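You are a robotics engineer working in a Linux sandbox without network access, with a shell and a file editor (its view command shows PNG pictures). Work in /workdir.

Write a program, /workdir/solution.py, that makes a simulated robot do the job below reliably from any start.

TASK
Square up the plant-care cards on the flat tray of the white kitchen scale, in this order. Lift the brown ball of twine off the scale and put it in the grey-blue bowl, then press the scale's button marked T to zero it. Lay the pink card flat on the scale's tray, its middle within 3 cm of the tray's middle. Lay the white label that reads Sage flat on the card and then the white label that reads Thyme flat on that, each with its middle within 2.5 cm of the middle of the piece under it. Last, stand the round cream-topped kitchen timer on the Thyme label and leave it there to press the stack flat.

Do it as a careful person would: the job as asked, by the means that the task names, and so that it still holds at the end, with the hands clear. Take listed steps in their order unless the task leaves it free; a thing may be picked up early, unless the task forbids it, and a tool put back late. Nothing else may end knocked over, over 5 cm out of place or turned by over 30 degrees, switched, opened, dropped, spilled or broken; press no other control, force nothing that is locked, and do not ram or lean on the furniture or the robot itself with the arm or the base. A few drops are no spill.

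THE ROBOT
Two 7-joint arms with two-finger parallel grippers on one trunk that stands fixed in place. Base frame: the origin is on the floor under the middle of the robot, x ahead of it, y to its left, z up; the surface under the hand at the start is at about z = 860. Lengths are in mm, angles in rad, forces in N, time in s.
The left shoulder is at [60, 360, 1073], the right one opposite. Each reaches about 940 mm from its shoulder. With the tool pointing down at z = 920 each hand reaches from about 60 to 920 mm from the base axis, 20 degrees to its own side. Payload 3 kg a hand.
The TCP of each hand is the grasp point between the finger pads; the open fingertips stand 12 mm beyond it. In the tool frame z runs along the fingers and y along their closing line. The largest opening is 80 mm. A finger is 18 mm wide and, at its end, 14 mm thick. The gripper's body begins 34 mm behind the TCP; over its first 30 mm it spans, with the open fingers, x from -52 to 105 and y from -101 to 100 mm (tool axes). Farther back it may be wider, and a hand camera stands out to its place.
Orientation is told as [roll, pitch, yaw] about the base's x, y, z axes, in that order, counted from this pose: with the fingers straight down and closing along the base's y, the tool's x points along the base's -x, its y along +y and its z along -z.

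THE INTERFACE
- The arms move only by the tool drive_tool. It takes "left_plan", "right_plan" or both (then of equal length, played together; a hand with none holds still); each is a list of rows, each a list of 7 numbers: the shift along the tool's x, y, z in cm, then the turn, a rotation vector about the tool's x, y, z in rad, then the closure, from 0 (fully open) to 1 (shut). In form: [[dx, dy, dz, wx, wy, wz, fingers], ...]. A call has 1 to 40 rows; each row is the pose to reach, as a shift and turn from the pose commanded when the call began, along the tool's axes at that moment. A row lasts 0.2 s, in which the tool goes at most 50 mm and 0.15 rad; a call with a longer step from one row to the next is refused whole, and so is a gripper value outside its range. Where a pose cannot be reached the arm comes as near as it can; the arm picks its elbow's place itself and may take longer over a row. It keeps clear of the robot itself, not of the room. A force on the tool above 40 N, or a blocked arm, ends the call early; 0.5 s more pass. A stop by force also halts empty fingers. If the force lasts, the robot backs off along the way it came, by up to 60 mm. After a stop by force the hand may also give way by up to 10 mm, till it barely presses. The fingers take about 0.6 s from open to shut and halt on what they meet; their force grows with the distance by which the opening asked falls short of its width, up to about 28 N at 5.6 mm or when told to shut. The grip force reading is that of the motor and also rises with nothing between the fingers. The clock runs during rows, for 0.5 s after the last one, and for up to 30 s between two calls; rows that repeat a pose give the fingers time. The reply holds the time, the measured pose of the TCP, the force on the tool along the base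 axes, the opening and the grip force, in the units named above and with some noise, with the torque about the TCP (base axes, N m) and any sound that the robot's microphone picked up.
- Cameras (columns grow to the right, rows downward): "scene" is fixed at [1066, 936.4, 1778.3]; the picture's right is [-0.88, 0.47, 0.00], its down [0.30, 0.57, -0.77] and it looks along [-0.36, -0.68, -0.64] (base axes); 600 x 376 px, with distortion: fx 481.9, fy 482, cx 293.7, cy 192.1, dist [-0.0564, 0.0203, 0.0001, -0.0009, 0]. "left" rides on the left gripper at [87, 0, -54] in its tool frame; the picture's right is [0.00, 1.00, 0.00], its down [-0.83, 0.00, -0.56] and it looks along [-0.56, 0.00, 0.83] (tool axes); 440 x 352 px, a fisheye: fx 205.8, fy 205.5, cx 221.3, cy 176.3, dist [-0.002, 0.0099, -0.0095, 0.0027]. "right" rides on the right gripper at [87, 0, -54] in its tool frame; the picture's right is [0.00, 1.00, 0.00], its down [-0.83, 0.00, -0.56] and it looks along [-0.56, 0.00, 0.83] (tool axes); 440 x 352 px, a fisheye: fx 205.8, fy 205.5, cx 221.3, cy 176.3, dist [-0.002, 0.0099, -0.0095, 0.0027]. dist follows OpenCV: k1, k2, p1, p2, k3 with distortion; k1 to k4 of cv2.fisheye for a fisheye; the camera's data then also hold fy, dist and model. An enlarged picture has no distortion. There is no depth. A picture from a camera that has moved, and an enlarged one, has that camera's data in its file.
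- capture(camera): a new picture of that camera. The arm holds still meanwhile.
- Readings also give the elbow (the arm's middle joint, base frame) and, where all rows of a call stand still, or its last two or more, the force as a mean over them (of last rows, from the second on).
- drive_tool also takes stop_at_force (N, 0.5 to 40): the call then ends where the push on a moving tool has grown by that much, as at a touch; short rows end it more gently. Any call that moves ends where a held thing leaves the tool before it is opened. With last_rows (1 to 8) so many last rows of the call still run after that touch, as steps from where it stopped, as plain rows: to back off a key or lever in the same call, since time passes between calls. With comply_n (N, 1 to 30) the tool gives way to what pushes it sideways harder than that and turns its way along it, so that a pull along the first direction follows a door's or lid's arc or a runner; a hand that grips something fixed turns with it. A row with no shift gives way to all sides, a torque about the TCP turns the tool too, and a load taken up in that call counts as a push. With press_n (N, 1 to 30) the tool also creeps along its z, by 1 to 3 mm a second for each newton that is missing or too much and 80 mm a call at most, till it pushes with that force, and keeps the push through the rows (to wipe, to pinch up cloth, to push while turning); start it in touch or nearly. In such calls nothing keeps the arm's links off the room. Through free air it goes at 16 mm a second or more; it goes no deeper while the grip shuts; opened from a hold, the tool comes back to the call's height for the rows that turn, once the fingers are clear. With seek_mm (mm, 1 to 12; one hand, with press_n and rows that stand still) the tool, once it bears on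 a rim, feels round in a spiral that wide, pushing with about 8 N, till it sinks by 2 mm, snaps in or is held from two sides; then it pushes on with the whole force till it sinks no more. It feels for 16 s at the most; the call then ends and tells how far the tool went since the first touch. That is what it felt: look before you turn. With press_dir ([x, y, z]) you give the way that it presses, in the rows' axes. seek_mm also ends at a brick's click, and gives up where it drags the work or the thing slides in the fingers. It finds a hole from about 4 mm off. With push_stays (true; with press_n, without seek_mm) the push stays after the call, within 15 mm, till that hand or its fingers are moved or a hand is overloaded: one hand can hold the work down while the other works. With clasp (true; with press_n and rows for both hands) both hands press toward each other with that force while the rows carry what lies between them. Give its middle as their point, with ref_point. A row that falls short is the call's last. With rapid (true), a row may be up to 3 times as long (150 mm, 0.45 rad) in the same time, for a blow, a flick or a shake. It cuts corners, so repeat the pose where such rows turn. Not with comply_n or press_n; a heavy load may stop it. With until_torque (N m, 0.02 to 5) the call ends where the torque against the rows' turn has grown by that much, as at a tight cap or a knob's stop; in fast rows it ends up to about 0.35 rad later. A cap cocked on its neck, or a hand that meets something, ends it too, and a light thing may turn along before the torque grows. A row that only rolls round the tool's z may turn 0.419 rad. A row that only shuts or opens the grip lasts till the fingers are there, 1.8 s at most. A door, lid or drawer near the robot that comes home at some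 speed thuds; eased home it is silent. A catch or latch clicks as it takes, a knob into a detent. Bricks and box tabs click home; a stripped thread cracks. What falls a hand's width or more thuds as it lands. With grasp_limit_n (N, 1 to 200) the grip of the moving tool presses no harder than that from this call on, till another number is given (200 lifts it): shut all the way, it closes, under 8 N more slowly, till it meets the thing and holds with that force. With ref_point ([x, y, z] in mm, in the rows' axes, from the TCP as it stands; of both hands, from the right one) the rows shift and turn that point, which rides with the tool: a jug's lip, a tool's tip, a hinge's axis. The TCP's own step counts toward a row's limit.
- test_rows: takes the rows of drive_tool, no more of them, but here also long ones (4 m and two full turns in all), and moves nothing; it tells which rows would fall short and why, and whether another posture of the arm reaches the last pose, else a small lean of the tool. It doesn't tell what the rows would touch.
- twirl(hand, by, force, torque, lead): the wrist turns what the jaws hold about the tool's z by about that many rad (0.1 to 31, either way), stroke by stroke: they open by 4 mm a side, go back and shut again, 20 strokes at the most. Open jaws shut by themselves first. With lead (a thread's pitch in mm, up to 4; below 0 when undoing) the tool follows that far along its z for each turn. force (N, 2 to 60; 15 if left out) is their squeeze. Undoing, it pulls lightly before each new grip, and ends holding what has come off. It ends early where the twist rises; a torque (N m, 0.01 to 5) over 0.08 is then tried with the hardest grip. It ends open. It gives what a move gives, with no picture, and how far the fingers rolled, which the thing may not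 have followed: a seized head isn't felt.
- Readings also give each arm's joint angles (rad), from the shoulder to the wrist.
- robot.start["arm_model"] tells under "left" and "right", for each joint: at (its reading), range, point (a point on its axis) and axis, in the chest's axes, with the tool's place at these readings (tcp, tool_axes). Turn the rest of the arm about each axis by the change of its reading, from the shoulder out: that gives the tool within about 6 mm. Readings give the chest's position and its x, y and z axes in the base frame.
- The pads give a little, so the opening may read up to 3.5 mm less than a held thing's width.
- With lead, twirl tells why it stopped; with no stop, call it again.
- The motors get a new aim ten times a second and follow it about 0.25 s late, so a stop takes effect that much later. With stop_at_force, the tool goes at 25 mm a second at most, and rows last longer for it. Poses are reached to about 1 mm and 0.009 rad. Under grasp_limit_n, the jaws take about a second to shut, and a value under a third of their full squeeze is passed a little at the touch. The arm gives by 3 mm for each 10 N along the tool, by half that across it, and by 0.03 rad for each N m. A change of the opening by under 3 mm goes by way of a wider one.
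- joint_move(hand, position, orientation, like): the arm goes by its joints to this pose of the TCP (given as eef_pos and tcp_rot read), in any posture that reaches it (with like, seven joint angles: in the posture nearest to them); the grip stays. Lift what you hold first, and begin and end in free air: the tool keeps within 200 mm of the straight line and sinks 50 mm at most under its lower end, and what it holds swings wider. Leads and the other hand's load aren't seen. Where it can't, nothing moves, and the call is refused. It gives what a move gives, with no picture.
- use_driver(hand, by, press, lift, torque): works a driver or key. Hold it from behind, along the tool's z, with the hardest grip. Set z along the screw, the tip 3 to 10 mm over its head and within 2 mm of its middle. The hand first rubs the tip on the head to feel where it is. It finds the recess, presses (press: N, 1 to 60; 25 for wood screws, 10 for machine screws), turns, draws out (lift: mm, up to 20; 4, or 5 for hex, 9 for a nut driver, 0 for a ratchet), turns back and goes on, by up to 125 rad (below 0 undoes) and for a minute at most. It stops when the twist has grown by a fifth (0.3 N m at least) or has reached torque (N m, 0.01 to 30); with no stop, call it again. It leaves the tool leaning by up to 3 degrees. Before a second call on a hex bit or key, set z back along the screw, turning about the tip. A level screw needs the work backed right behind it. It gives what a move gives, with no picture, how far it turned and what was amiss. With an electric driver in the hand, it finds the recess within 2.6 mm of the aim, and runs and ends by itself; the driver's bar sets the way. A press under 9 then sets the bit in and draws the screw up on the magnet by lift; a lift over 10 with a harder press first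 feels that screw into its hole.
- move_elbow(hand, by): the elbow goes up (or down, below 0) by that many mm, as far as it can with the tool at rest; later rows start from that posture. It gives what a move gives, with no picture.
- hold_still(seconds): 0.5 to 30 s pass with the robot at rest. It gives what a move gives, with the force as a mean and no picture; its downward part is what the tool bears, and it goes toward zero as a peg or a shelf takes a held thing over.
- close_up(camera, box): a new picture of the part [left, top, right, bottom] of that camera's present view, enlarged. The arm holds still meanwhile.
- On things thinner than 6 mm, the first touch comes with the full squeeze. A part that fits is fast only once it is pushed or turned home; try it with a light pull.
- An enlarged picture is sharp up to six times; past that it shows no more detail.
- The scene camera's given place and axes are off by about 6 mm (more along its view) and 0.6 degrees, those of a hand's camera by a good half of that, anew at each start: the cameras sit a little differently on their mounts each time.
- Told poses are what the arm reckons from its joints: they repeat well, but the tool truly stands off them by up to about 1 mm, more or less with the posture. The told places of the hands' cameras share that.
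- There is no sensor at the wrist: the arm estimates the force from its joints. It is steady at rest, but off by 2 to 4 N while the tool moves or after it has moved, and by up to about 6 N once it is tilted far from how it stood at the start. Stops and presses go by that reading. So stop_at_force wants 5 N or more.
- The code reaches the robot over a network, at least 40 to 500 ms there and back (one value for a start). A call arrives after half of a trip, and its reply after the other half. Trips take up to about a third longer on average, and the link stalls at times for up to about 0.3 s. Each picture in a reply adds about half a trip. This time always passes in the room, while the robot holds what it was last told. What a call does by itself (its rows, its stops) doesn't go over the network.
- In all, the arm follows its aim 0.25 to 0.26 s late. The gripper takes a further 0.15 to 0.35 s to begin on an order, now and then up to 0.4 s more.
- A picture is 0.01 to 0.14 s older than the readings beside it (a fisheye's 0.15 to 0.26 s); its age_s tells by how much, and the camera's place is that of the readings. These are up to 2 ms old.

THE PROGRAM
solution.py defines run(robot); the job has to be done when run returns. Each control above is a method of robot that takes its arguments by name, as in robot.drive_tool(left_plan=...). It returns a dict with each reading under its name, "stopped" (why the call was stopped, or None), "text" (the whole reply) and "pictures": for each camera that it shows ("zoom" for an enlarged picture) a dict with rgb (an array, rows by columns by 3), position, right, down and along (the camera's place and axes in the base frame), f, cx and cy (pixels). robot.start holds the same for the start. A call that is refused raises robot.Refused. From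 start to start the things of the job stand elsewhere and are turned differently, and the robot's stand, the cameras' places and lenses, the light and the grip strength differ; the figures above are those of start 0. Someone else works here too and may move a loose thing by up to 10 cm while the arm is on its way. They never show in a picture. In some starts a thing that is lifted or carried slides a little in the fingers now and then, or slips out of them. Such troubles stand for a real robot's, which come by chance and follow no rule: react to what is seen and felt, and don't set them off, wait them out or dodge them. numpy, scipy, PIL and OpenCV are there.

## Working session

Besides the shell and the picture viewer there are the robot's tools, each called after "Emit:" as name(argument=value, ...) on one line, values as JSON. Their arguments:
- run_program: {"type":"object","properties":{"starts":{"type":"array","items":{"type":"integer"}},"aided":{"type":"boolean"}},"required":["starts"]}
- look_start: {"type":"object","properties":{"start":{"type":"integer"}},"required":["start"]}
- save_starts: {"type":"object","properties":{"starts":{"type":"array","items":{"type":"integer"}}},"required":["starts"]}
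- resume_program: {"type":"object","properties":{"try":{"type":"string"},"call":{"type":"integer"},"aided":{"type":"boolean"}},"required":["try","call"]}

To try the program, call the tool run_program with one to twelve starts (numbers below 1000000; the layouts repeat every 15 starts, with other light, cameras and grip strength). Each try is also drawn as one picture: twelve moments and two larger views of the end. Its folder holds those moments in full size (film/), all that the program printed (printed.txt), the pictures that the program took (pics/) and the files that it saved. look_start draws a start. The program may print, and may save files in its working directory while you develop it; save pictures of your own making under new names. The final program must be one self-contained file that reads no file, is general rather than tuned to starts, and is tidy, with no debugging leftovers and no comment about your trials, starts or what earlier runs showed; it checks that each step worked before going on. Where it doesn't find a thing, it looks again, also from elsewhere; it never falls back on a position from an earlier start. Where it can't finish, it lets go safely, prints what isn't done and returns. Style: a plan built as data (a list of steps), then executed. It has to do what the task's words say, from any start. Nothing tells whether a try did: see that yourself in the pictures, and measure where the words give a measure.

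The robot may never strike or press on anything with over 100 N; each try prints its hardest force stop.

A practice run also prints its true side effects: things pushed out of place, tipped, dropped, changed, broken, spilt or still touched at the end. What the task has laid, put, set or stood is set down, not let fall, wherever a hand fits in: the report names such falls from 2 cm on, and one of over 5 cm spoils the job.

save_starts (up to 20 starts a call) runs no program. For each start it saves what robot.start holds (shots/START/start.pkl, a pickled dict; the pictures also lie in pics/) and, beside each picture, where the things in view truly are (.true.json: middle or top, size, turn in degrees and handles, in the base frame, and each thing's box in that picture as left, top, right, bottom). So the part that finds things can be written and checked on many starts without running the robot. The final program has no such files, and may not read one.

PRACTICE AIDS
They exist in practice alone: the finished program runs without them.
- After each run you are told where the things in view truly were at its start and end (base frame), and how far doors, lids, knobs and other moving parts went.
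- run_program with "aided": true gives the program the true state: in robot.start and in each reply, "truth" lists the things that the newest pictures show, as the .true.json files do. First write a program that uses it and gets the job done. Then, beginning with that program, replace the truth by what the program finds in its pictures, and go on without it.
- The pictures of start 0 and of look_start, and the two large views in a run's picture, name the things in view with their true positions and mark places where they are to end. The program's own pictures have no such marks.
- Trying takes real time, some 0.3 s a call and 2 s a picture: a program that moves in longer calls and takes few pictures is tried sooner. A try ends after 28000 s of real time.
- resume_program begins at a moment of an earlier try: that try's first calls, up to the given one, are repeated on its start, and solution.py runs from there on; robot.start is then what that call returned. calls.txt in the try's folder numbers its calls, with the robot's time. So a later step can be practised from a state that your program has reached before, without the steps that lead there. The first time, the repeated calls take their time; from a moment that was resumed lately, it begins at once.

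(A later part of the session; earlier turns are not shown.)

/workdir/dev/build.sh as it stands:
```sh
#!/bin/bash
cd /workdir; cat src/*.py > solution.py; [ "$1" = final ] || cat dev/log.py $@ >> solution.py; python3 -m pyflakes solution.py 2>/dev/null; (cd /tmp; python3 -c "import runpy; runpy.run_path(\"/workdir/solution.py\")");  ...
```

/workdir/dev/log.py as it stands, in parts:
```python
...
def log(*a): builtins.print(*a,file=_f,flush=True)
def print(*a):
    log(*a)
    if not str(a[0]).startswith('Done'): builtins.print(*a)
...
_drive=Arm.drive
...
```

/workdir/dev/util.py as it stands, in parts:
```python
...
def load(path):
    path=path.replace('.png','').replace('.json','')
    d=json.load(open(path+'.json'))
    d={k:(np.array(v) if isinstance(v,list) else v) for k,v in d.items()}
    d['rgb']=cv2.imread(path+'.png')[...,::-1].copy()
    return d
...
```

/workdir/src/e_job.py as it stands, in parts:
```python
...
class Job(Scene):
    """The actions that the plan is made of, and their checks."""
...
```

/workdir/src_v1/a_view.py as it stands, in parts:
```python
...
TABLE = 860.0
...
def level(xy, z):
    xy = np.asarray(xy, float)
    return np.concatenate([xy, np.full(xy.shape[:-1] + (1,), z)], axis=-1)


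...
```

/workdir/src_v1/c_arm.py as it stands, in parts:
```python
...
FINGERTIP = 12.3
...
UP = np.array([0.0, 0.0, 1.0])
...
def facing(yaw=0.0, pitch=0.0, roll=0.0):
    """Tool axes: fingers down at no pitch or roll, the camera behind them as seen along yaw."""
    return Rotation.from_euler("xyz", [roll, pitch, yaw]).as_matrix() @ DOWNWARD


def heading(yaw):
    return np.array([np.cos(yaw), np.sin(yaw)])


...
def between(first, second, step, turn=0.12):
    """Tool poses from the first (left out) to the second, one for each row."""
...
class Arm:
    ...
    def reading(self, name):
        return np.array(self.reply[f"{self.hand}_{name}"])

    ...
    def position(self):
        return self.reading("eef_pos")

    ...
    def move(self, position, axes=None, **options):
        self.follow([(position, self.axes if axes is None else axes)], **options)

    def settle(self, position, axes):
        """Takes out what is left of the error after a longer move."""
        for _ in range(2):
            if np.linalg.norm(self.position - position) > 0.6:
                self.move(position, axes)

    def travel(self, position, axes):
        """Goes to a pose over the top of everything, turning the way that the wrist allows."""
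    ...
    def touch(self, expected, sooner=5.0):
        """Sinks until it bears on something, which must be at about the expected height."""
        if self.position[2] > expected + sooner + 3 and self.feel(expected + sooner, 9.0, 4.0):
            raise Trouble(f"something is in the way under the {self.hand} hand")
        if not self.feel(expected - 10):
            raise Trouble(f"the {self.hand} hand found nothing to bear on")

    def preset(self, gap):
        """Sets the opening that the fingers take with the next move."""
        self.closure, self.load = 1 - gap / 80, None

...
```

```bash
cd /workdir; echo == 32; cut -c1-260 runs/014_start32/log.txt; for s in 33 34 35; do echo == $s; sed -n '/Done: press/,/Done: lay the card/p' runs/014_start$s/log.txt | cut -c1-330; done; echo == 31; sed -n '/Done: lay the Thyme/,$p' runs/014_start31/log.txt | cut -c1-260; grep -h confirm runs/014*/log.txt | awk '{print $NF}' | tr '\n' ' '
```

```text
== 32
    survey [array([ 1.8, -3.5, -1.9, -4.8,  0.8,  1.8]), array([ 0.9,  1.1, -0.2, -3.1,  1.6,  2. ])] cpu 0.8
    inspect scale lead (689.6,-11.8) yaw 0.3 base 860 s 1.61 -> (689.9,-9.9) yaw -0.0 base 860 s 0.95 t 56.7 cpu 0.4
    inspect bowl lead (788.6,211.5) yaw 0.0 base 860 s 2.00 -> (788.7,211.8) yaw 0.0 base 860 s 0.87 t 66.4 cpu 0.0
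Done: look over the table
    inspect ball lead (708.5,-8.1) yaw 0.0 base 878 s 5.94 -> (709.6,-9.1) yaw 0.0 base 878 s 0.88 t 71.1 cpu 0.1
    confirm (709.6,-9.1) yaw 0.0 base 878 s 0.88 -> (708.3,-8.5) yaw 0.0 base 878 s 0.56
    grip ball gap 73.0 f 20.1 at [710.2  -9.7 919.9] t 81.1 cpu 0.0
    drive left t 86.2 [737.8  84.  977.2] goal [776.9 214.2 977. ] ang 0.188 gap 0.0 F [-0.1  0.7  1. ] stopped in row 22 (left hand): the held thing left the tool; the commanded pose is now the measured one []
While trying to put the ball of twine in the bowl: the ball slipped out of the fingers
    inspect ball lead (709.6,-9.1) yaw 0.0 base 878 s 0.88 -> None t 88.1 cpu 0.0
    inspect ball lead (772.2,103.3) yaw 0.0 base 860 s 6.76 -> (762.5,92.3) yaw 0.0 base 860 s 0.78 t 91.0 cpu 0.1
    inspect bowl lead (788.7,211.8) yaw 0.0 base 860 s 0.87 -> (789.0,213.2) yaw 0.0 base 860 s 0.84 t 93.7 cpu 0.0
    inspect bowl lead (789.0,213.2) yaw 0.0 base 860 s 0.84 -> (788.8,213.2) yaw 0.0 base 860 s 0.82 t 95.9 cpu 0.0
    inspect ball lead (762.5,92.3) yaw 0.0 base 860 s 0.78 -> (766.0,87.8) yaw 0.0 base 860 s 0.72 t 98.6 cpu 0.1
    confirm (766.0,87.8) yaw 0.0 base 860 s 0.72 -> (762.3,77.5) yaw 0.0 base 860 s 0.38
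While trying to put the ball of twine in the bowl: the ball is no longer where it was
    inspect ball lead (766.0,87.8) yaw 0.0 base 860 s 0.72 -> (764.4,87.9) yaw 0.0 base 860 s 0.82 t 105.4 cpu 0.1
    inspect bowl lead (788.8,213.2) yaw 0.0 base 860 s 0.82 -> (789.0,213.0) yaw 0.0 base 860 s 0.84 t 108.1 cpu 0.0
    inspect bowl lead (789.0,213.0) yaw 0.0 base 860 s 0.84 -> (788.9,213.1) yaw 0.0 base 860 s 0.82 t 110.2 cpu 0.0
    inspect ball lead (764.4,87.9) yaw 0.0 base 860 s 0.82 -> (764.2,87.8) yaw 0.0 base 860 s 0.81 t 112.9 cpu 0.1
    confirm (764.2,87.8) yaw 0.0 base 860 s 0.81 -> (766.2,84.8) yaw 0.0 base 860 s 0.47
    drive left t 121.6 [763.9  88.  910.5] goal [764.2  87.8 902. ] ang 0.006 gap 79.9 F [ 0.4 -1.3  2.9] stopped in row 11 (left hand): the force on the tool changed by as much as was asked; the commanded pose now lies on the row's line, as far along as t []
While trying to put the ball of twine in the bowl: the left hand was stopped on its way
    inspect ball lead (764.2,87.8) yaw 0.0 base 860 s 0.81 -> (754.4,105.5) yaw 0.0 base 860 s 0.82 t 125.8 cpu 0.0
    inspect bowl lead (788.9,213.1) yaw 0.0 base 860 s 0.82 -> (790.1,221.1) yaw 0.0 base 860 s 0.82 t 128.6 cpu 0.0
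    inspect bowl lead (790.1,221.1) yaw 0.0 base 860 s 0.82 -> (790.2,220.8) yaw 0.0 base 860 s 0.82 t 130.7 cpu 0.0
    inspect ball lead (754.4,105.5) yaw 0.0 base 860 s 0.82 -> (755.2,104.9) yaw 0.0 base 860 s 0.84 t 133.4 cpu 0.1
    confirm (755.2,104.9) yaw 0.0 base 860 s 0.84 -> (750.2,99.1) yaw 0.0 base 860 s 0.51
    drive left t 138.9 [755.5 104.7 933.2] goal [755.2 104.9 902. ] ang 0.003 gap 79.9 F [0.2 0.7 2.5] stopped in row 8 (left hand): the force on the tool changed by as much as was asked; the commanded pose now lies on the row's line, as far along as th []
While trying to put the ball of twine in the bowl: the left hand was stopped on its way
    inspect ball lead (755.2,104.9) yaw 0.0 base 860 s 0.84 -> (755.3,104.9) yaw 0.0 base 860 s 0.88 t 142.7 cpu 0.1
    inspect bowl lead (790.2,220.8) yaw 0.0 base 860 s 0.82 -> (790.3,221.5) yaw 0.0 base 860 s 0.82 t 145.5 cpu 0.0
    inspect bowl lead (790.3,221.5) yaw 0.0 base 860 s 0.82 -> (790.3,221.3) yaw 0.0 base 860 s 0.84 t 147.6 cpu 0.0
    inspect ball lead (755.3,104.9) yaw 0.0 base 860 s 0.88 -> (755.2,104.9) yaw 0.0 base 860 s 0.90 t 150.3 cpu 0.1
    confirm (755.2,104.9) yaw 0.0 base 860 s 0.90 -> (757.4,103.0) yaw 0.0 base 860 s 0.51
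    drive left t 154.9 [754.6 104.9 933. ] goal [755.2 104.9 902. ] ang 0.006 gap 79.9 F [-1.1  0.2  3. ] stopped in row 7 (left hand): the force on the tool changed by as much as was asked; the commanded pose now lies on the row's line, as far along as th []
While trying to put the ball of twine in the bowl: the left hand was stopped on its way
    inspect ball lead (755.2,104.9) yaw 0.0 base 860 s 0.90 -> (755.5,104.6) yaw 0.0 base 860 s 0.88 t 157.9 cpu 0.1
    inspect bowl lead (790.3,221.3) yaw 0.0 base 860 s 0.84 -> (790.2,221.3) yaw 0.0 base 860 s 0.82 t 160.7 cpu 0.0
    inspect bowl lead (790.2,221.3) yaw 0.0 base 860 s 0.82 -> (790.3,221.2) yaw 0.0 base 860 s 0.84 t 162.8 cpu 0.0
    inspect ball lead (755.5,104.6) yaw 0.0 base 860 s 0.88 -> (755.0,105.0) yaw 0.0 base 860 s 0.90 t 165.5 cpu 0.1
    confirm (755.0,105.0) yaw 0.0 base 860 s 0.90 -> (758.6,100.8) yaw 0.0 base 860 s 0.49
    drive left t 170.2 [754.9 104.5 933.1] goal [755. 105. 902.] ang 0.004 gap 79.9 F [-0.4  0.1  1.5] stopped in row 7 (left hand): the force on the tool changed by as much as was asked; the commanded pose now lies on the row's line, as far along as th []
While trying to put the ball of twine in the bowl: the left hand was stopped on its way
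    inspect ball lead (755.0,105.0) yaw 0.0 base 860 s 0.90 -> (755.3,104.5) yaw 0.0 base 860 s 0.86 t 173.2 cpu 0.1
    inspect bowl lead (790.3,221.2) yaw 0.0 base 860 s 0.84 -> (790.3,221.1) yaw 0.0 base 860 s 0.83 t 176.0 cpu 0.0
Not done: put the ball of twine in the bowl; press T to zero the scale; lay the card on the tray; lay the Sage label on the card; lay the Thyme label on the Sage label; stand the timer on the Thyme label
real 346 cpu 14
== 33
Done: press T to zero the scale
    inspect card lead (633.8,-312.7) yaw -0.0 base 860 s 9.73 -> (634.2,-312.6) yaw 0.0 base 860 s 1.00 t 125.9 cpu 0.1
    inspect timer lead (787.0,-211.9) yaw 0.0 base 860 s 5.88 -> (787.4,-211.7) yaw 0.0 base 860 s 0.87 t 129.8 cpu 0.0
    table_edge (570.3,-185.7) yaw 0.3 base 860 s 0.28 cpu 0.4
    inspect card lead (634.2,-312.6) yaw 0.0 base 860 s 1.00 -> (634.4,-312.2) yaw -0.0 base 860 s 1.00 t 135.9 cpu 0.1
    touch exp 873.3 at [ 672.9 -311.7  873.8] gap 30.0 t 143.7 cpu 0.0
    drive right t 146.5 [ 640.9 -313.1  873.8] goal [ 628.7 -312.2  891.8] ang 0.004 gap 30.0 F [0.3 0.1 1.5] stopped in row 12 (right hand): the force on the tool passed its limit at 40 N (the readings are from after the stop); the commanded pose is now the m []
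   ! stroke Trouble('the fingers stuck on the card')
While trying to lay the card on the tray: the fingers stuck on the card
    inspect card lead (634.4,-312.2) yaw -0.0 base 860 s 1.00 -> (613.5,-312.9) yaw 0.7 base 860 s 1.00 t 150.2 cpu 0.1
    inspect timer lead (787.4,-211.7) yaw 0.0 base 860 s 0.87 -> (787.2,-211.3) yaw 0.0 base 860 s 0.99 t 152.9 cpu 0.0
    inspect card lead (613.5,-312.9) yaw 0.7 base 860 s 1.00 -> (613.3,-312.5) yaw 0.7 base 860 s 1.00 t 155.5 cpu 0.1
    touch exp 873.3 at [ 651.3 -312.6  873.9] gap 30.0 t 163.8 cpu 0.0
    stroke (array([ 651.3, -312.3]), array([ 634. , -312.4]), 860.0, 0, 0.0) F [-1.3  1.1 -1.4] cpu 0.0
    inspect card lead (601.2,-312.5) yaw 0.7 base 860 s 0.00 -> (600.5,-313.2) yaw 2.3 base 860 s 1.00 t 168.5 cpu 0.1
    swing [ 497.3 -296.2  950.3] [1.02, 0.05, -0.51, 2.83, -2.16, 1.4, 1.36] cpu 0.0
    grip card gap 0.8 f 29.6 at [ 551.5 -296.7  860.5] t 183.4 cpu 0.0
    swing [498.5 -36.1 995.3] [0.71, 0.08, -0.07, 2.18, 0.0, 0.88, 0.64] cpu 0.0
    inspect card lead (602.2,-51.7) yaw 2.3 base 878 s 0.00 -> (601.8,-51.8) yaw 1.7 base 878 s 1.00 t 203.5 cpu 0.1
    touch exp 893.4 at [606.2 -51.9 893.7] gap 29.7 t 210.9 cpu 0.0
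    stroke (array([601.8, -51.8]), array([721.5, -59.8]), 878.0, np.float64(-0.06701056933167347), 0.3) F [ 0.3  1.5 -1.8] cpu 0.0
    inspect card lead (685.6,-57.4) yaw 1.7 base 878 s 0.00 -> (696.8,-57.8) yaw 0.2 base 878 s 1.00 t 219.6 cpu 0.2
    touch exp 893.4 at [660.7 -54.2 893.8] gap 30.0 t 226.7 cpu 0.0
    stroke (array([657., -54.]), array([670.8, -55.3]), 878.0, np.float64(-0.09574472385508241), 0.3) F [ 0.   1.9 -1.5] cpu 0.0
    inspect card lead (706.5,-58.7) yaw 0.2 base 878 s 0.00 -> (707.9,-59.3) yaw -0.3 base 878 s 1.00 t 232.0 cpu 0.1
    inspect card lead (707.9,-59.3) yaw -0.3 base 878 s 1.00 -> (708.2,-59.1) yaw -0.2 base 878 s 1.00 t 233.9 cpu 0.1
Done: lay the card on the tray
== 34
Done: press T to zero the scale
    inspect card lead (667.9,-347.0) yaw -0.1 base 860 s 9.62 -> (668.2,-346.6) yaw -0.1 base 860 s 1.00 t 124.2 cpu 0.1
    inspect timer lead (756.1,-243.7) yaw 0.0 base 860 s 8.23 -> (756.2,-243.8) yaw 0.0 base 860 s 1.00 t 128.1 cpu 0.0
    table_edge (568.5,-228.2) yaw -0.3 base 860 s 0.30 cpu 0.4
    inspect card lead (668.2,-346.6) yaw -0.1 base 860 s 1.00 -> (668.4,-346.4) yaw -0.0 base 860 s 1.00 t 134.0 cpu 0.1
    touch exp 873.3 at [ 706.3 -346.7  873.3] gap 30.0 t 143.0 cpu 0.0
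    drive right t 146.0 [ 667.3 -346.5  873.4] goal [ 625.4 -346.2  891.3] ang 0.004 gap 30.0 F [-0.4  1.2  1.8] stopped in row 13 (right hand): the force on the tool passed its limit at 40 N (the readings are from after the stop); the commanded pose is now the m []
   ! stroke Trouble('the fingers stuck on the card')
While trying to lay the card on the tray: the fingers stuck on the card
    inspect card lead (668.4,-346.4) yaw -0.0 base 860 s 1.00 -> (644.3,-347.0) yaw 0.8 base 860 s 1.00 t 150.3 cpu 0.2
    inspect timer lead (756.2,-243.8) yaw 0.0 base 860 s 1.00 -> (756.3,-243.6) yaw 0.0 base 860 s 1.00 t 152.6 cpu 0.0
    inspect card lead (644.3,-347.0) yaw 0.8 base 860 s 1.00 -> (644.0,-346.9) yaw 0.8 base 860 s 1.00 t 155.0 cpu 0.2
    touch exp 873.3 at [ 682.1 -347.   873.3] gap 30.0 t 162.6 cpu 0.0
    stroke (array([ 682., -347.]), array([ 625.4, -346.8]), 860.0, 0, 0.0) F [-0.3  0.4  0.4] cpu 0.0
    inspect card lead (604.3,-346.7) yaw 0.8 base 860 s 0.00 -> (606.4,-346.8) yaw 1.4 base 860 s 0.85 t 168.5 cpu 0.2
    touch exp 873.3 at [ 644.1 -347.   873.5] gap 30.0 t 176.8 cpu 0.0
    stroke (array([ 644.4, -347. ]), array([ 631.8, -346.9]), 860.0, 0, 0.0) F [ 0.6 -0.7 -0.7] cpu 0.0
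    inspect card lead (597.6,-346.7) yaw 1.4 base 860 s 0.00 -> (598.1,-347.0) yaw 2.0 base 860 s 0.86 t 181.5 cpu 0.1
    swing [ 493.7 -329.   950.5] [0.32, 0.02, 0.1, 2.88, -2.26, 1.41, 1.37] cpu 0.0
    grip card gap 1.0 f 35.7 at [ 548.8 -329.6  860.5] t 193.7 cpu 0.0
    swing [498.5 -85.8 994.7] [0.43, 0.0, 0.13, 2.27, 0.0, 0.87, 0.56] cpu 0.0
    inspect card lead (602.3,-102.8) yaw 2.0 base 878 s 0.00 -> (601.8,-102.5) yaw 2.6 base 878 s 1.00 t 213.3 cpu 0.2
    touch exp 893.4 at [ 605.4 -102.5  893.5] gap 29.7 t 220.4 cpu 0.0
    stroke (array([ 601.8, -102.5]), array([ 721.5, -110.9]), 878.0, np.float64(-0.07001796720633383), 0.3) F [ 0.9 -0.3  0.5] cpu 0.0
    inspect card lead (685.6,-108.4) yaw 2.6 base 878 s 0.00 -> (696.2,-109.8) yaw 3.2 base 878 s 1.00 t 229.2 cpu 0.1
    touch exp 893.4 at [ 660.2 -108.9  893.4] gap 29.7 t 236.1 cpu 0.0
    stroke (array([ 656.2, -109.5]), array([ 669. , -109.6]), 878.0, np.float64(-0.006157343516434179), 0.3) F [ 0.3 -0.1 -1.2] cpu 0.0
    inspect card lead (705.2,-109.8) yaw 3.2 base 878 s 0.00 -> (705.3,-110.1) yaw 3.4 base 878 s 1.00 t 241.3 cpu 0.1
    inspect card lead (705.3,-110.1) yaw 3.4 base 878 s 1.00 -> (705.5,-109.8) yaw 3.4 base 878 s 1.00 t 243.0 cpu 0.1
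Done: lay the card on the tray
== 35
Done: press T to zero the scale
    inspect card lead (583.6,-267.2) yaw -0.1 base 860 s 10.53 -> (583.7,-266.6) yaw -0.1 base 860 s 1.00 t 131.9 cpu 0.1
    inspect timer lead (708.4,-266.8) yaw 0.0 base 860 s 10.80 -> (709.0,-265.8) yaw 0.0 base 860 s 1.00 t 135.9 cpu 0.0
    table_edge (519.7,-163.2) yaw -0.3 base 860 s 0.28 cpu 0.4
    inspect card lead (583.7,-266.6) yaw -0.1 base 860 s 1.00 -> (583.8,-266.6) yaw -0.1 base 860 s 1.00 t 142.6 cpu 0.1
    touch exp 873.3 at [ 599.1 -266.5  873.5] gap 30.1 t 149.8 cpu 0.0
    drive right t 152.8 [ 564.  -266.1  873.5] goal [ 554.2 -266.5  891.5] ang 0.004 gap 30.1 F [-0.8 -0.6  0. ] stopped in row 12 (right hand): the force on the tool passed its limit at 40 N (the readings are from after the stop); the commanded pose is now the m []
   ! stroke Trouble('the fingers stuck on the card')
While trying to lay the card on the tray: the fingers stuck on the card
    inspect card lead (583.8,-266.6) yaw -0.1 base 860 s 1.00 -> (566.4,-266.5) yaw -0.3 base 860 s 1.00 t 156.9 cpu 0.1
    inspect timer lead (709.0,-265.8) yaw 0.0 base 860 s 1.00 -> (708.7,-265.8) yaw 0.0 base 860 s 1.00 t 159.5 cpu 0.0
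    inspect card lead (566.4,-266.5) yaw -0.3 base 860 s 1.00 -> (566.4,-266.7) yaw -0.3 base 860 s 1.00 t 162.2 cpu 0.1
    touch exp 873.3 at [ 604.9 -266.6  873.5] gap 30.1 t 169.9 cpu 0.0
    stroke (array([ 604.4, -266.9]), array([ 581. , -266.8]), 860.0, 0, 0.0) F [ 0.6 -1.5 -1.2] cpu 0.0
    inspect card lead (550.0,-266.6) yaw -0.3 base 860 s 0.00 -> (551.4,-266.4) yaw -0.9 base 860 s 1.00 t 175.0 cpu 0.1
    swing [ 445.4 -248.4  950.4] [0.73, 0.02, 0.04, 2.87, -1.91, 1.48, 1.33] cpu 0.0
    grip card gap 0.9 f 37.9 at [ 500.4 -249.4  860.6] t 187.5 cpu 0.0
    swing [449.9 -36.  995.6] [0.24, -0.03, 0.45, 2.31, 0.02, 0.86, 0.68] cpu 0.0
    inspect card lead (555.5,-53.0) yaw -0.9 base 878 s 0.00 -> (555.0,-52.8) yaw -1.1 base 878 s 1.00 t 206.7 cpu 0.2
    touch exp 893.4 at [549.3 -52.3 893.7] gap 29.9 t 214.3 cpu 0.0
    stroke (array([545.1, -52.1]), array([664.8, -60.4]), 878.0, np.float64(-0.06843416362418107), 0.3) F [-0.1 -1.3 -1. ] cpu 0.0
    inspect card lead (638.8,-58.6) yaw -1.1 base 878 s 0.00 -> (652.6,-60.0) yaw 0.6 base 878 s 1.00 t 223.2 cpu 0.2
    inspect card lead (652.6,-60.0) yaw 0.6 base 878 s 1.00 -> (652.5,-60.3) yaw 0.6 base 878 s 1.00 t 225.1 cpu 0.2
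Done: lay the card on the tray
== 31
Done: lay the Thyme label on the Sage label
    inspect timer lead (808.5,-241.1) yaw 0.0 base 860 s 1.00 -> (808.5,-241.4) yaw 0.0 base 860 s 1.00 t 353.5 cpu 0.1
    confirm (808.5,-241.4) yaw 0.0 base 860 s 1.00 -> (807.1,-241.5) yaw 0.0 base 860 s 0.62
    grip timer gap 61.1 f 34.7 at [ 808.6 -241.4  894.1] t 360.8 cpu 0.0
    drive right t 363.3 [ 802.3 -226.5  938.4] goal [719.1 -11.1 962.3] ang 0.003 gap 0.0 F [0.3 3.3 2.9] stopped in row 10 (right hand): the held thing left the tool; the commanded pose is now the measured one []
While trying to stand the timer on the Thyme label: the timer slipped out of the fingers
    inspect timer lead (808.5,-241.4) yaw 0.0 base 860 s 1.00 -> (807.2,-238.6) yaw 0.0 base 860 s 0.99 t 367.9 cpu 0.0
    inspect Thyme lead (709.1,-10.9) yaw -1.5 base 878 s 0.87 -> (709.1,-11.1) yaw -1.5 base 878 s 0.90 t 375.5 cpu 0.2
    inspect timer lead (807.2,-238.6) yaw 0.0 base 860 s 0.99 -> (807.4,-238.3) yaw 0.0 base 860 s 1.00 t 383.1 cpu 0.0
    confirm (807.4,-238.3) yaw 0.0 base 860 s 1.00 -> (807.9,-238.8) yaw 0.0 base 860 s 0.60
    grip timer gap 61.0 f 35.2 at [ 807.8 -238.7  894.8] t 392.6 cpu 0.0
    touch exp 917.0 at [718.7 -11.  917.8] gap 61.0 t 411.7 cpu 0.0
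    inspect timer lead (719.1,-11.4) yaw 0.0 base 878 s 0.00 -> (720.9,-8.6) yaw 0.0 base 878 s 0.90 t 417.0 cpu 0.0
Done: stand the timer on the Thyme label
real 755 cpu 40
0.59 0.57 0.62 0.60 0.56 0.38 0.47 0.51 0.51 0.49 0.54 0.56 0.57 0.57 0.55 0.57 0.60 0.58 0.58 0.60 0.52 0.66 0.59 0.59 0.62 0.54 0.59 0.58 0.57 0.56 0.67 0.64 0.62 0.67 0.58 0.55 0.58 0.62 0.59 0.56 
```

View /workdir/runs/014_start32/film.png

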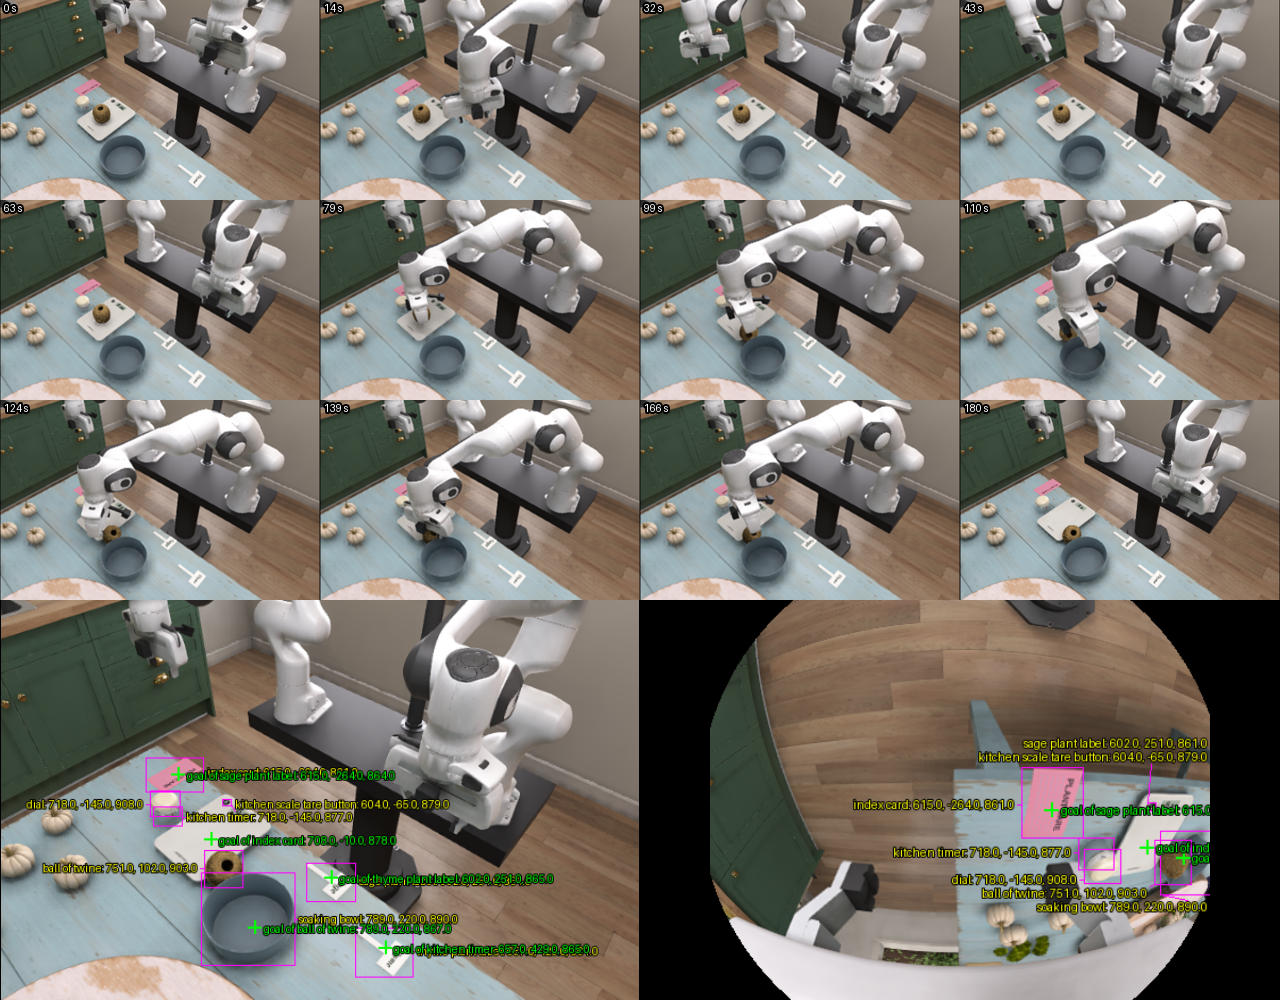

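```bash
cd /workdir; grep -n "" runs/014_start33/calls.txt | sed -n 78,100p | cut -c1-200
```

```text
78:78 146.5 s drive_tool
79:79 148.9 s drive_tool
80:80 150.2 s drive_tool
81:81 150.3 s capture
82:82 150.4 s close_up
83:83 152.9 s drive_tool
84:84 153.0 s capture
85:85 153.1 s close_up
86:86 155.5 s drive_tool
87:87 155.6 s capture
88:88 155.7 s close_up
89:89 157.8 s drive_tool
90:90 158.8 s drive_tool
91:91 159.7 s drive_tool
92:92 161.3 s drive_tool
93:93 163.8 s drive_tool
94:94 166.5 s drive_tool
95:95 168.5 s drive_tool
96:96 168.6 s capture
97:97 168.7 s close_up
98:98 170.6 s drive_tool
99:99 174.2 s joint_move
100:100 175.6 s drive_tool
```

```bash
cd /workdir
sed -n 68,78p runs/014_start33/calls.txt; grep -n "13[0-9]\.[0-9] s\|14[0-9]\.[0-9] s" runs/014_start34/calls.txt | tr '\n' ' '; echo;  grep -n "14[0-9]\.[0-9] s\|15[0-3]\.[0-9] s" runs/014_start35/calls.txt | tr '\n' ' '
cat > dev/e7.py <<'E'

def run(robot):
    job=Job(robot); arm=job.arms['right']
    def card():
        r=robot.capture(camera='right')
        for t in r['truth']:
            if t['name']=='index card': return np.array(t.get('centre',t.get('middle'))[:2])
    def stroke(start,end,pitch,depth,step,**opt):
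        axes=facing(0,pitch); h=TABLE+1+FINGERTIP*np.cos(pitch)+9*abs(np.sin(pitch)); back=FINGERTIP*np.sin(pitch)*heading(0)
        arm.preset(30); arm.move(level(start+back,h+25),axes); arm.settle(level(start+back,h+25),axes); arm.touch(h); h=arm.position[2]
        pressed=level(start+back,h-depth),axes; slid=level(end+back,h-depth),axes
        poses=between(arm.pose,pressed,1)+[pressed]+between(pressed,slid,step)+[slid]
        _drive(arm,poses,**opt); st=arm.reply['stopped']; F=arm.reading('wrist_force'); P=arm.position
        arm.move(arm.position+45*UP)
        return (st or '')[:60],F,P-slid[0]
    arm.closure=1-30/80
    c=card(); home=c.copy()
    for v in [(0,2,6,{}),(0,2,6,{}),(0,1,6,{}),(-0.2,2,6,{}),(-0.2,1,6,{}),(0,0,6,dict(press_n=5)),(0,2,3,{}),(0,2,12,{}),(-0.2,2,12,{})]:
        s=c+[38,0]; r=stroke(s,s-[55,0],*v[:3],**v[3]); c2=card(); print(v,r,'moved',c2-c); c=c2
        s=c+[0,0]; r=stroke(s,s+1.2*(home-c),0.3,2,6); c2=card(); log('  back',r,c2-c); c=c2
E
dev/build.sh dev/e7.py; python3 -c "
import json;d=json.load(open('/workdir/shots/0/pics/000_right.true.json'));print(d['things'][0])"
```

```text
68 132.1 s capture
69 133.7 s drive_tool
70 133.8 s capture
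71 135.9 s drive_tool
72 136.0 s capture
73 136.1 s close_up
74 138.6 s drive_tool
75 139.6 s drive_tool
76 141.1 s drive_tool
77 143.7 s drive_tool
78 146.5 s drive_tool
69:69 130.1 s drive_tool 70:70 130.1 s capture 71:71 131.8 s drive_tool 72:72 131.8 s capture 73:73 134.0 s drive_tool 74:74 134.1 s capture 75:75 134.2 s close_up 76:76 137.1 s drive_tool 77:77 138.1 s drive_tool 78:78 139.0 s drive_tool 79:79 140.6 s drive_tool 80:80 143.0 s drive_tool 81:81 146.0 s drive_tool 82:82 148.4 s drive_tool 
70:70 140.2 s drive_tool 71:71 140.4 s capture 72:72 142.6 s drive_tool 73:73 142.8 s capture 74:74 143.0 s close_up 75:75 145.6 s drive_tool 76:76 147.2 s drive_tool 77:77 149.8 s drive_tool 78:78 152.8 s drive_tool 1228 solution.py
{'name': 'ball of twine', 'centre': [710.0, -60.0, 913.0], 'size': [74.0, 74.0, 71.0], 'yaw': -90.0, 'tilt': 0, 'foot_top_z': [878.0, 949.0], 'box': [280, 151, 323, 200]}
```

Emit:
resume_program(try="014_start33", call=73, aided=true)

```text
start 33: the program crashed; ended at 220 s after 53 calls; force stops 2, the hardest at 40 N; side effects: card on the floor; picture: runs/015_start33/film.png
truly, at the start (base frame, mm): ball of twine middle [710.0, -60.0, 913.0], turned -90.0 degrees; soaking bowl middle [799.0, 162.0, 890.0], turned 169.0 degrees; kitchen scale tare button middle [604.0, -115.0, 879.0], slid to -0.0 (shut 0.0, open 2.0); index card middle [633.0, -314.0, 861.0], turned 0.0 degrees; kitchen scale pan top [708.0, -60.0, 878.0], turned -90.0 degrees; sage plant label middle [624.0, 109.0, 861.0], turned 0.0 degrees; thyme plant label middle [676.0, 427.0, 861.0], turned 0.0 degrees; kitchen timer middle [787.0, -213.0, 877.0], turned 93.0 degrees; dial middle [787.0, -213.0, 908.0], turned to 0.0 degrees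 (shut 0.0, open 355.0); kitchen scale middle [690.0, -60.0, 869.0], turned -90.0 degrees
truly, at the end (base frame, mm): ball of twine middle [790.0, 166.0, 899.0], turned -72.0 degrees; soaking bowl middle [799.0, 162.0, 890.0], turned 169.0 degrees; kitchen scale tare button middle [604.0, -115.0, 879.0], slid to -0.0 (shut 0.0, open 2.0); index card middle [554.0, -304.0, 0.0], turned 171.0 degrees; kitchen scale pan top [708.0, -60.0, 878.0], turned -90.0 degrees; sage plant label middle [624.0, 109.0, 861.0], turned 0.0 degrees; thyme plant label middle [676.0, 427.0, 861.0], turned 0.0 degrees; kitchen timer middle [787.0, -213.0, 877.0], turned 93.0 degrees; dial middle [787.0, -213.0, 908.0], turned to 0.0 degrees (shut 0.0, open 355.0); kitchen scale middle [690.0, -60.0, 869.0], turned -90.0 degrees; mini pumpkin middle [911.0, -360.0, 893.0], turned -166.0 degrees; mini pumpkin middle [960.0, -190.0, 893.0], turned -27.0 degrees
truly, parts that move: kitchen scale tare button slides from 0 (shut) to 2 (open) mm: -0 at the start, -0 to 1.5 on the way, -0 at the end; dial turns from 0 (shut) to 355 (open) degrees: 0 at the start, 0 to 0 on the way, 0 at the end; wire vine sprig turns from 0 (shut) to 80 (open) degrees: 0 at the start, 0 to 0 on the way, 0 at the end; wire vine sprig turns from 0 (shut) to 80 (open) degrees: 0 at the start, 0 to 0 on the way, 0 at the end; wire vine sprig turns from 0 (shut) to 80 (open) degrees: 0 at the start, 0 to 0 on the way, 0 at the end; wire vine sprig turns from 0 (shut) to 80 (open) degrees: 0 at the start, 0 to 0 on the way, 0 at the end; wire vine sprig turns from 0 (shut) to 80 (open) degrees: 0 at the start, 0 to 0 on the way, 0 at the end; wire vine sprig turns from 0 (shut) to 80 (open) degrees: 0 at the start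, 0 to 0 on the way, 0 at the end
(0, 2, 6, {}) ('', array([ 1.9, -1. ,  6.2]), array([0.3, 0.2, 1.9])) moved [-36.   0.]
(0, 2, 6, {}) ('', array([1. , 1.3, 4.3]), array([0.5, 0.1, 2. ])) moved [-37.   0.]
(0, 1, 6, {}) ('', array([ 1.8, -0.6,  3.5]), array([-1.,  0.,  1.])) moved [-27.   0.]
(-0.2, 2, 6, {}) ('', array([1. , 0.2, 5.5]), array([ 0.2, -0.1,  1.8])) moved [-62.   3.]
Traceback (most recent call last):
  File "solution.py", line 1228, in run
    s=c+[0,0]; r=stroke(s,s+1.2*(home-c),0.3,2,6); c2=card(); log('  back',r,c2-c); c=c2
                 ~~~~~~^^^^^^^^^^^^^^^^^^^^^^^^^^
  File "solution.py", line 1218, in stroke
    arm.preset(30); arm.move(level(start+back,h+25),axes); arm.settle(level(start+back,h+25),axes); arm.touch(h); h=arm.position[2]
                                                                                                    ~~~~~~~~~^^^
  File "solution.py", line 1173, in g
    try: r=f(self,*a,**k)
           ~^^^^^^^^^^^^^
  File "solution.py", line 583, in touch
    raise Trouble(f"the {self.hand} hand found nothing to bear on")
<run_path>.Trouble: the right hand found nothing to bear on
```

Emit:
resume_program(try="014_start34", call=75, aided=true)

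```text
start 34: the program ran to its end; ended at 344 s after 133 calls; force stops 0; side effects: none; picture: runs/016_start34/film.png
truly, at the start (base frame, mm): ball of twine middle [710.0, -110.0, 913.0], turned -90.0 degrees; soaking bowl middle [802.0, 122.0, 890.0], turned 1.0 degrees; kitchen scale tare button middle [604.0, -165.0, 879.0], slid to -0.0 (shut 0.0, open 2.0); index card middle [669.0, -347.0, 861.0], turned 0.0 degrees; kitchen scale pan top [708.0, -110.0, 878.0], turned -90.0 degrees; sage plant label middle [656.0, 98.0, 861.0], turned 0.0 degrees; thyme plant label middle [631.0, 424.0, 861.0], turned 0.0 degrees; kitchen timer middle [758.0, -244.0, 877.0], turned 11.0 degrees; kitchen scale middle [690.0, -110.0, 869.0], turned -90.0 degrees; dial middle [758.0, -244.0, 908.0], turned to 0.0 degrees (shut 0.0, open 355.0)
truly, at the end (base frame, mm): ball of twine middle [787.0, 128.0, 899.0], turned -72.0 degrees; soaking bowl middle [802.0, 122.0, 890.0], turned 1.0 degrees; kitchen scale tare button middle [604.0, -165.0, 879.0], slid to -0.0 (shut 0.0, open 2.0); index card middle [654.0, -347.0, 861.0], turned 7.0 degrees; kitchen scale pan top [708.0, -110.0, 878.0], turned -90.0 degrees; sage plant label middle [656.0, 98.0, 861.0], turned 0.0 degrees; thyme plant label middle [631.0, 424.0, 861.0], turned 0.0 degrees; kitchen timer middle [758.0, -244.0, 877.0], turned 11.0 degrees; dial middle [758.0, -244.0, 908.0], turned to 0.0 degrees (shut 0.0, open 355.0); mini pumpkin middle [911.0, -410.0, 893.0], turned -166.0 degrees; kitchen scale middle [690.0, -110.0, 869.0], turned -90.0 degrees; mini pumpkin middle [960.0, -240.0, 893.0], turned -27.0 degrees; mini pumpkin middle [1030.0, -359.0, 892.0], turned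 -125.0 degrees
truly, parts that move: kitchen scale tare button slides from 0 (shut) to 2 (open) mm: -0 at the start, -0 to 2 on the way, -0 at the end; dial turns from 0 (shut) to 355 (open) degrees: 0 at the start, 0 to 0 on the way, 0 at the end; wire vine sprig turns from 0 (shut) to 80 (open) degrees: 0 at the start, 0 to 0 on the way, 0 at the end; wire vine sprig turns from 0 (shut) to 80 (open) degrees: 0 at the start, 0 to 0 on the way, 0 at the end; wire vine sprig turns from 0 (shut) to 80 (open) degrees: 0 at the start, 0 to 0 on the way, 0 at the end; wire vine sprig turns from 0 (shut) to 80 (open) degrees: 0 at the start, 0 to 0 on the way, 0 at the end; wire vine sprig turns from 0 (shut) to 80 (open) degrees: 0 at the start, 0 to 0 on the way, 0 at the end; wire vine sprig turns from 0 (shut) to 80 (open) degrees: 0 at the start, 0 to 0 on the way, 0 at the end
(0, 2, 6, {}) ('', array([ 3.1, -0.4,  8.2]), array([0. , 0.3, 2. ])) moved [-38.   0.]
(0, 2, 6, {}) ('', array([2.6, 0.9, 4.9]), array([0.8, 0.3, 2. ])) moved [-39.  -1.]
(0, 1, 6, {}) ('', array([1.4, 0.1, 3.6]), array([ 0.4, -0.5,  1.1])) moved [-24.   0.]
(-0.2, 2, 6, {}) ('', array([1.8, 0.1, 5.9]), array([ 0.5, -0.7,  1.7])) moved [-35.   0.]
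(-0.2, 1, 6, {}) ('', array([ 2.1, -0.3,  4.9]), array([0.2, 1.1, 1. ])) moved [-23.   1.]
(0, 0, 6, {'press_n': 5}) ('', array([3.2, 0.4, 6.4]), array([-0.3,  0.4, -0.2])) moved [-41.   0.]
(0, 2, 3, {}) ('', array([2. , 0.6, 7. ]), array([-0.6,  0. ,  1.7])) moved [-39.   0.]
(0, 2, 12, {}) ('', array([ 2.4, -0.4,  6.8]), array([-0.1, -0.3,  1.8])) moved [-33.   0.]
(-0.2, 2, 12, {}) ('', array([ 1.5, -1. ,  4.7]), array([0.6, 0.1, 2.1])) moved [-30.  -1.]
```

```bash
cd /workdir; cut -c1-220 runs/015_start33/log.txt; echo; grep back runs/016_start34/log.txt | cut -c1-200; ls runs/015_start33 runs/014_start33/film
```

```text
    touch exp 873.3 at [ 670.8 -314.3  873.8] gap 30.0 t 143.6 cpu 0.0
(0, 2, 6, {}) ('', array([ 1.9, -1. ,  6.2]), array([0.3, 0.2, 1.9])) moved [-36.   0.]
    touch exp 875.4 at [ 600.9 -314.   875.9] gap 30.0 t 153.7 cpu 0.0
  back ('', array([-3.3,  0.5,  5.2]), array([-0.2,  0. ,  1.8])) [26.  0.]
    touch exp 873.3 at [ 661.1 -313.9  873.7] gap 30.0 t 163.3 cpu 0.0
(0, 2, 6, {}) ('', array([1. , 1.3, 4.3]), array([0.5, 0.1, 2. ])) moved [-37.   0.]
    touch exp 875.4 at [ 590.  -313.3  875.7] gap 30.0 t 175.3 cpu 0.0
  back ('stopped in row 15 (right hand): the force on the tool passed', array([-0.9, -0.2,  1.7]), array([-5.8,  0.2,  2. ])) [34.  0.]
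    touch exp 873.3 at [ 658.5 -313.7  873.7] gap 30.0 t 186.6 cpu 0.0
(0, 1, 6, {}) ('', array([ 1.8, -0.6,  3.5]), array([-1.,  0.,  1.])) moved [-27.   0.]
    touch exp 875.4 at [ 597.  -313.8  876. ] gap 30.0 t 196.8 cpu 0.0
  back ('stopped in row 11 (right hand): the force on the tool passed', array([-1.1,  1. ,  0.2]), array([-15.5,  -0.1,   1.9])) [18.  0.]
    touch exp 874.8 at [ 646.7 -313.8  875.3] gap 30.0 t 206.5 cpu 0.0
    drive right t 211.3 [ 591.1 -314.3  918. ] goal [ 591.8 -314.1  920.1] ang 0.002 gap 30.0 F [-1.6 -0.8 -0.2]  ['heard: thud']
(-0.2, 2, 6, {}) ('', array([1. , 0.2, 5.5]), array([ 0.2, -0.1,  1.8])) moved [-62.   3.]
    drive right t 213.1 [ 552.6 -310.1  900.1] goal [ 552.6 -311.   900.4] ang 0.005 gap 30.0 F [-0.4  0.3 -0.3]  ['heard: thud']
   ! touch Trouble('the right hand found nothing to bear on')

  back ('', array([-3. ,  0.6,  6.7]), array([0.2, 0.8, 2. ])) [27.  0.]
  back ('', array([-4.8, -0.3,  6.8]), array([-0.6, -0.3,  1.8])) [36.  1.]
  back ('', array([-2.9, -0.7,  7.7]), array([-0.8, -0.2,  1.7])) [27. -1.]
  back ('', array([-3. ,  1.6,  7.7]), array([-1. , -0.1,  1.8])) [31.  0.]
  back ('', array([-3.8,  0.6,  6.7]), array([-0.8,  0. ,  2.1])) [26.  0.]
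  back ('', array([-2.6,  2.1,  6.7]), array([-0.8,  0.1,  2.2])) [39.  0.]
  back ('', array([-3.5, -0.3,  7.2]), array([-0.6, -1. ,  2. ])) [35.  0.]
  back ('', array([-1.6,  0.9,  6.8]), array([-0.5,  0. ,  2.2])) [38.  0.]
  back ('', array([-4.3, -0.4,  7.3]), array([-0.2,  0.1,  2.1])) [28.  1.]
runs/014_start33/film:
00_0s.png
01_23s.png
02_54s.png
03_73s.png
04_99s.png
05_126s.png
06_158s.png
07_192s.png
08_229s.png
09_277s.png
10_329s.png
11_387s.png

runs/015_start33:
calls.txt
film
film.png
log.txt
pics
printed.txt
solution.py
```

```bash
cd /workdir && cat > dev/e7.py <<'E'

def run(robot):
    job=Job(robot); arm=job.arms['right']
    def card():
        r=robot.capture(camera='right')
        for t in r['truth']:
            if t['name']=='index card': return np.array(t['centre'][:2])
    def stroke(start,end,pitch,depth,step,**opt):
        axes=facing(0,pitch); h=TABLE+1+FINGERTIP*np.cos(pitch)+9*abs(np.sin(pitch)); back=FINGERTIP*np.sin(pitch)*heading(0)
        arm.preset(30); arm.move(level(start+back,h+7),axes,step=15); arm.touch(h); h=arm.position[2]
        pressed=level(start+back,h-depth),axes; slid=level(end+back,h-depth),axes
        poses=between(arm.pose,pressed,1)+[pressed]+between(pressed,slid,step)+[slid]
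        if 'press_n' in opt: opt=dict(opt,press_dir=(arm.axes.T@-UP).tolist())
        _drive(arm,poses,**opt); st=arm.reply['stopped']; F=arm.reading('wrist_force'); P=arm.position
        arm.move(arm.position+30*UP,step=12)
        return (st or '')[:75],F,P-slid[0]
    c=card(); arm.preset(30); arm.travel(level(c,TABLE+45),facing()); home=np.array([680,c[1]])
    V={'A':(2,6,{}),'B':(0,6,dict(press_n=4)),'C':(2,6,dict(stop_at_force=14))}
    for k in range(10):
      for n,v in V.items():
        s=c+[0,0]; L=np.clip(1.4*(home[0]-c[0]),20,70); r=stroke(s,s+[L,0],0.3,*v[:2],**v[2]); c2=card(); log('X',n,'out',round(L),r,c2-c); c=c2
        s=c+[38,0]; L=np.clip(c[0]-615,10,65); r=stroke(s,s-[L,0],0,*v[:2],**v[2]); c2=card(); log('X',n,'in',round(L),r,c2-c); c=c2
E
dev/build.sh dev/e7.py
```

```text
1230 solution.py
```

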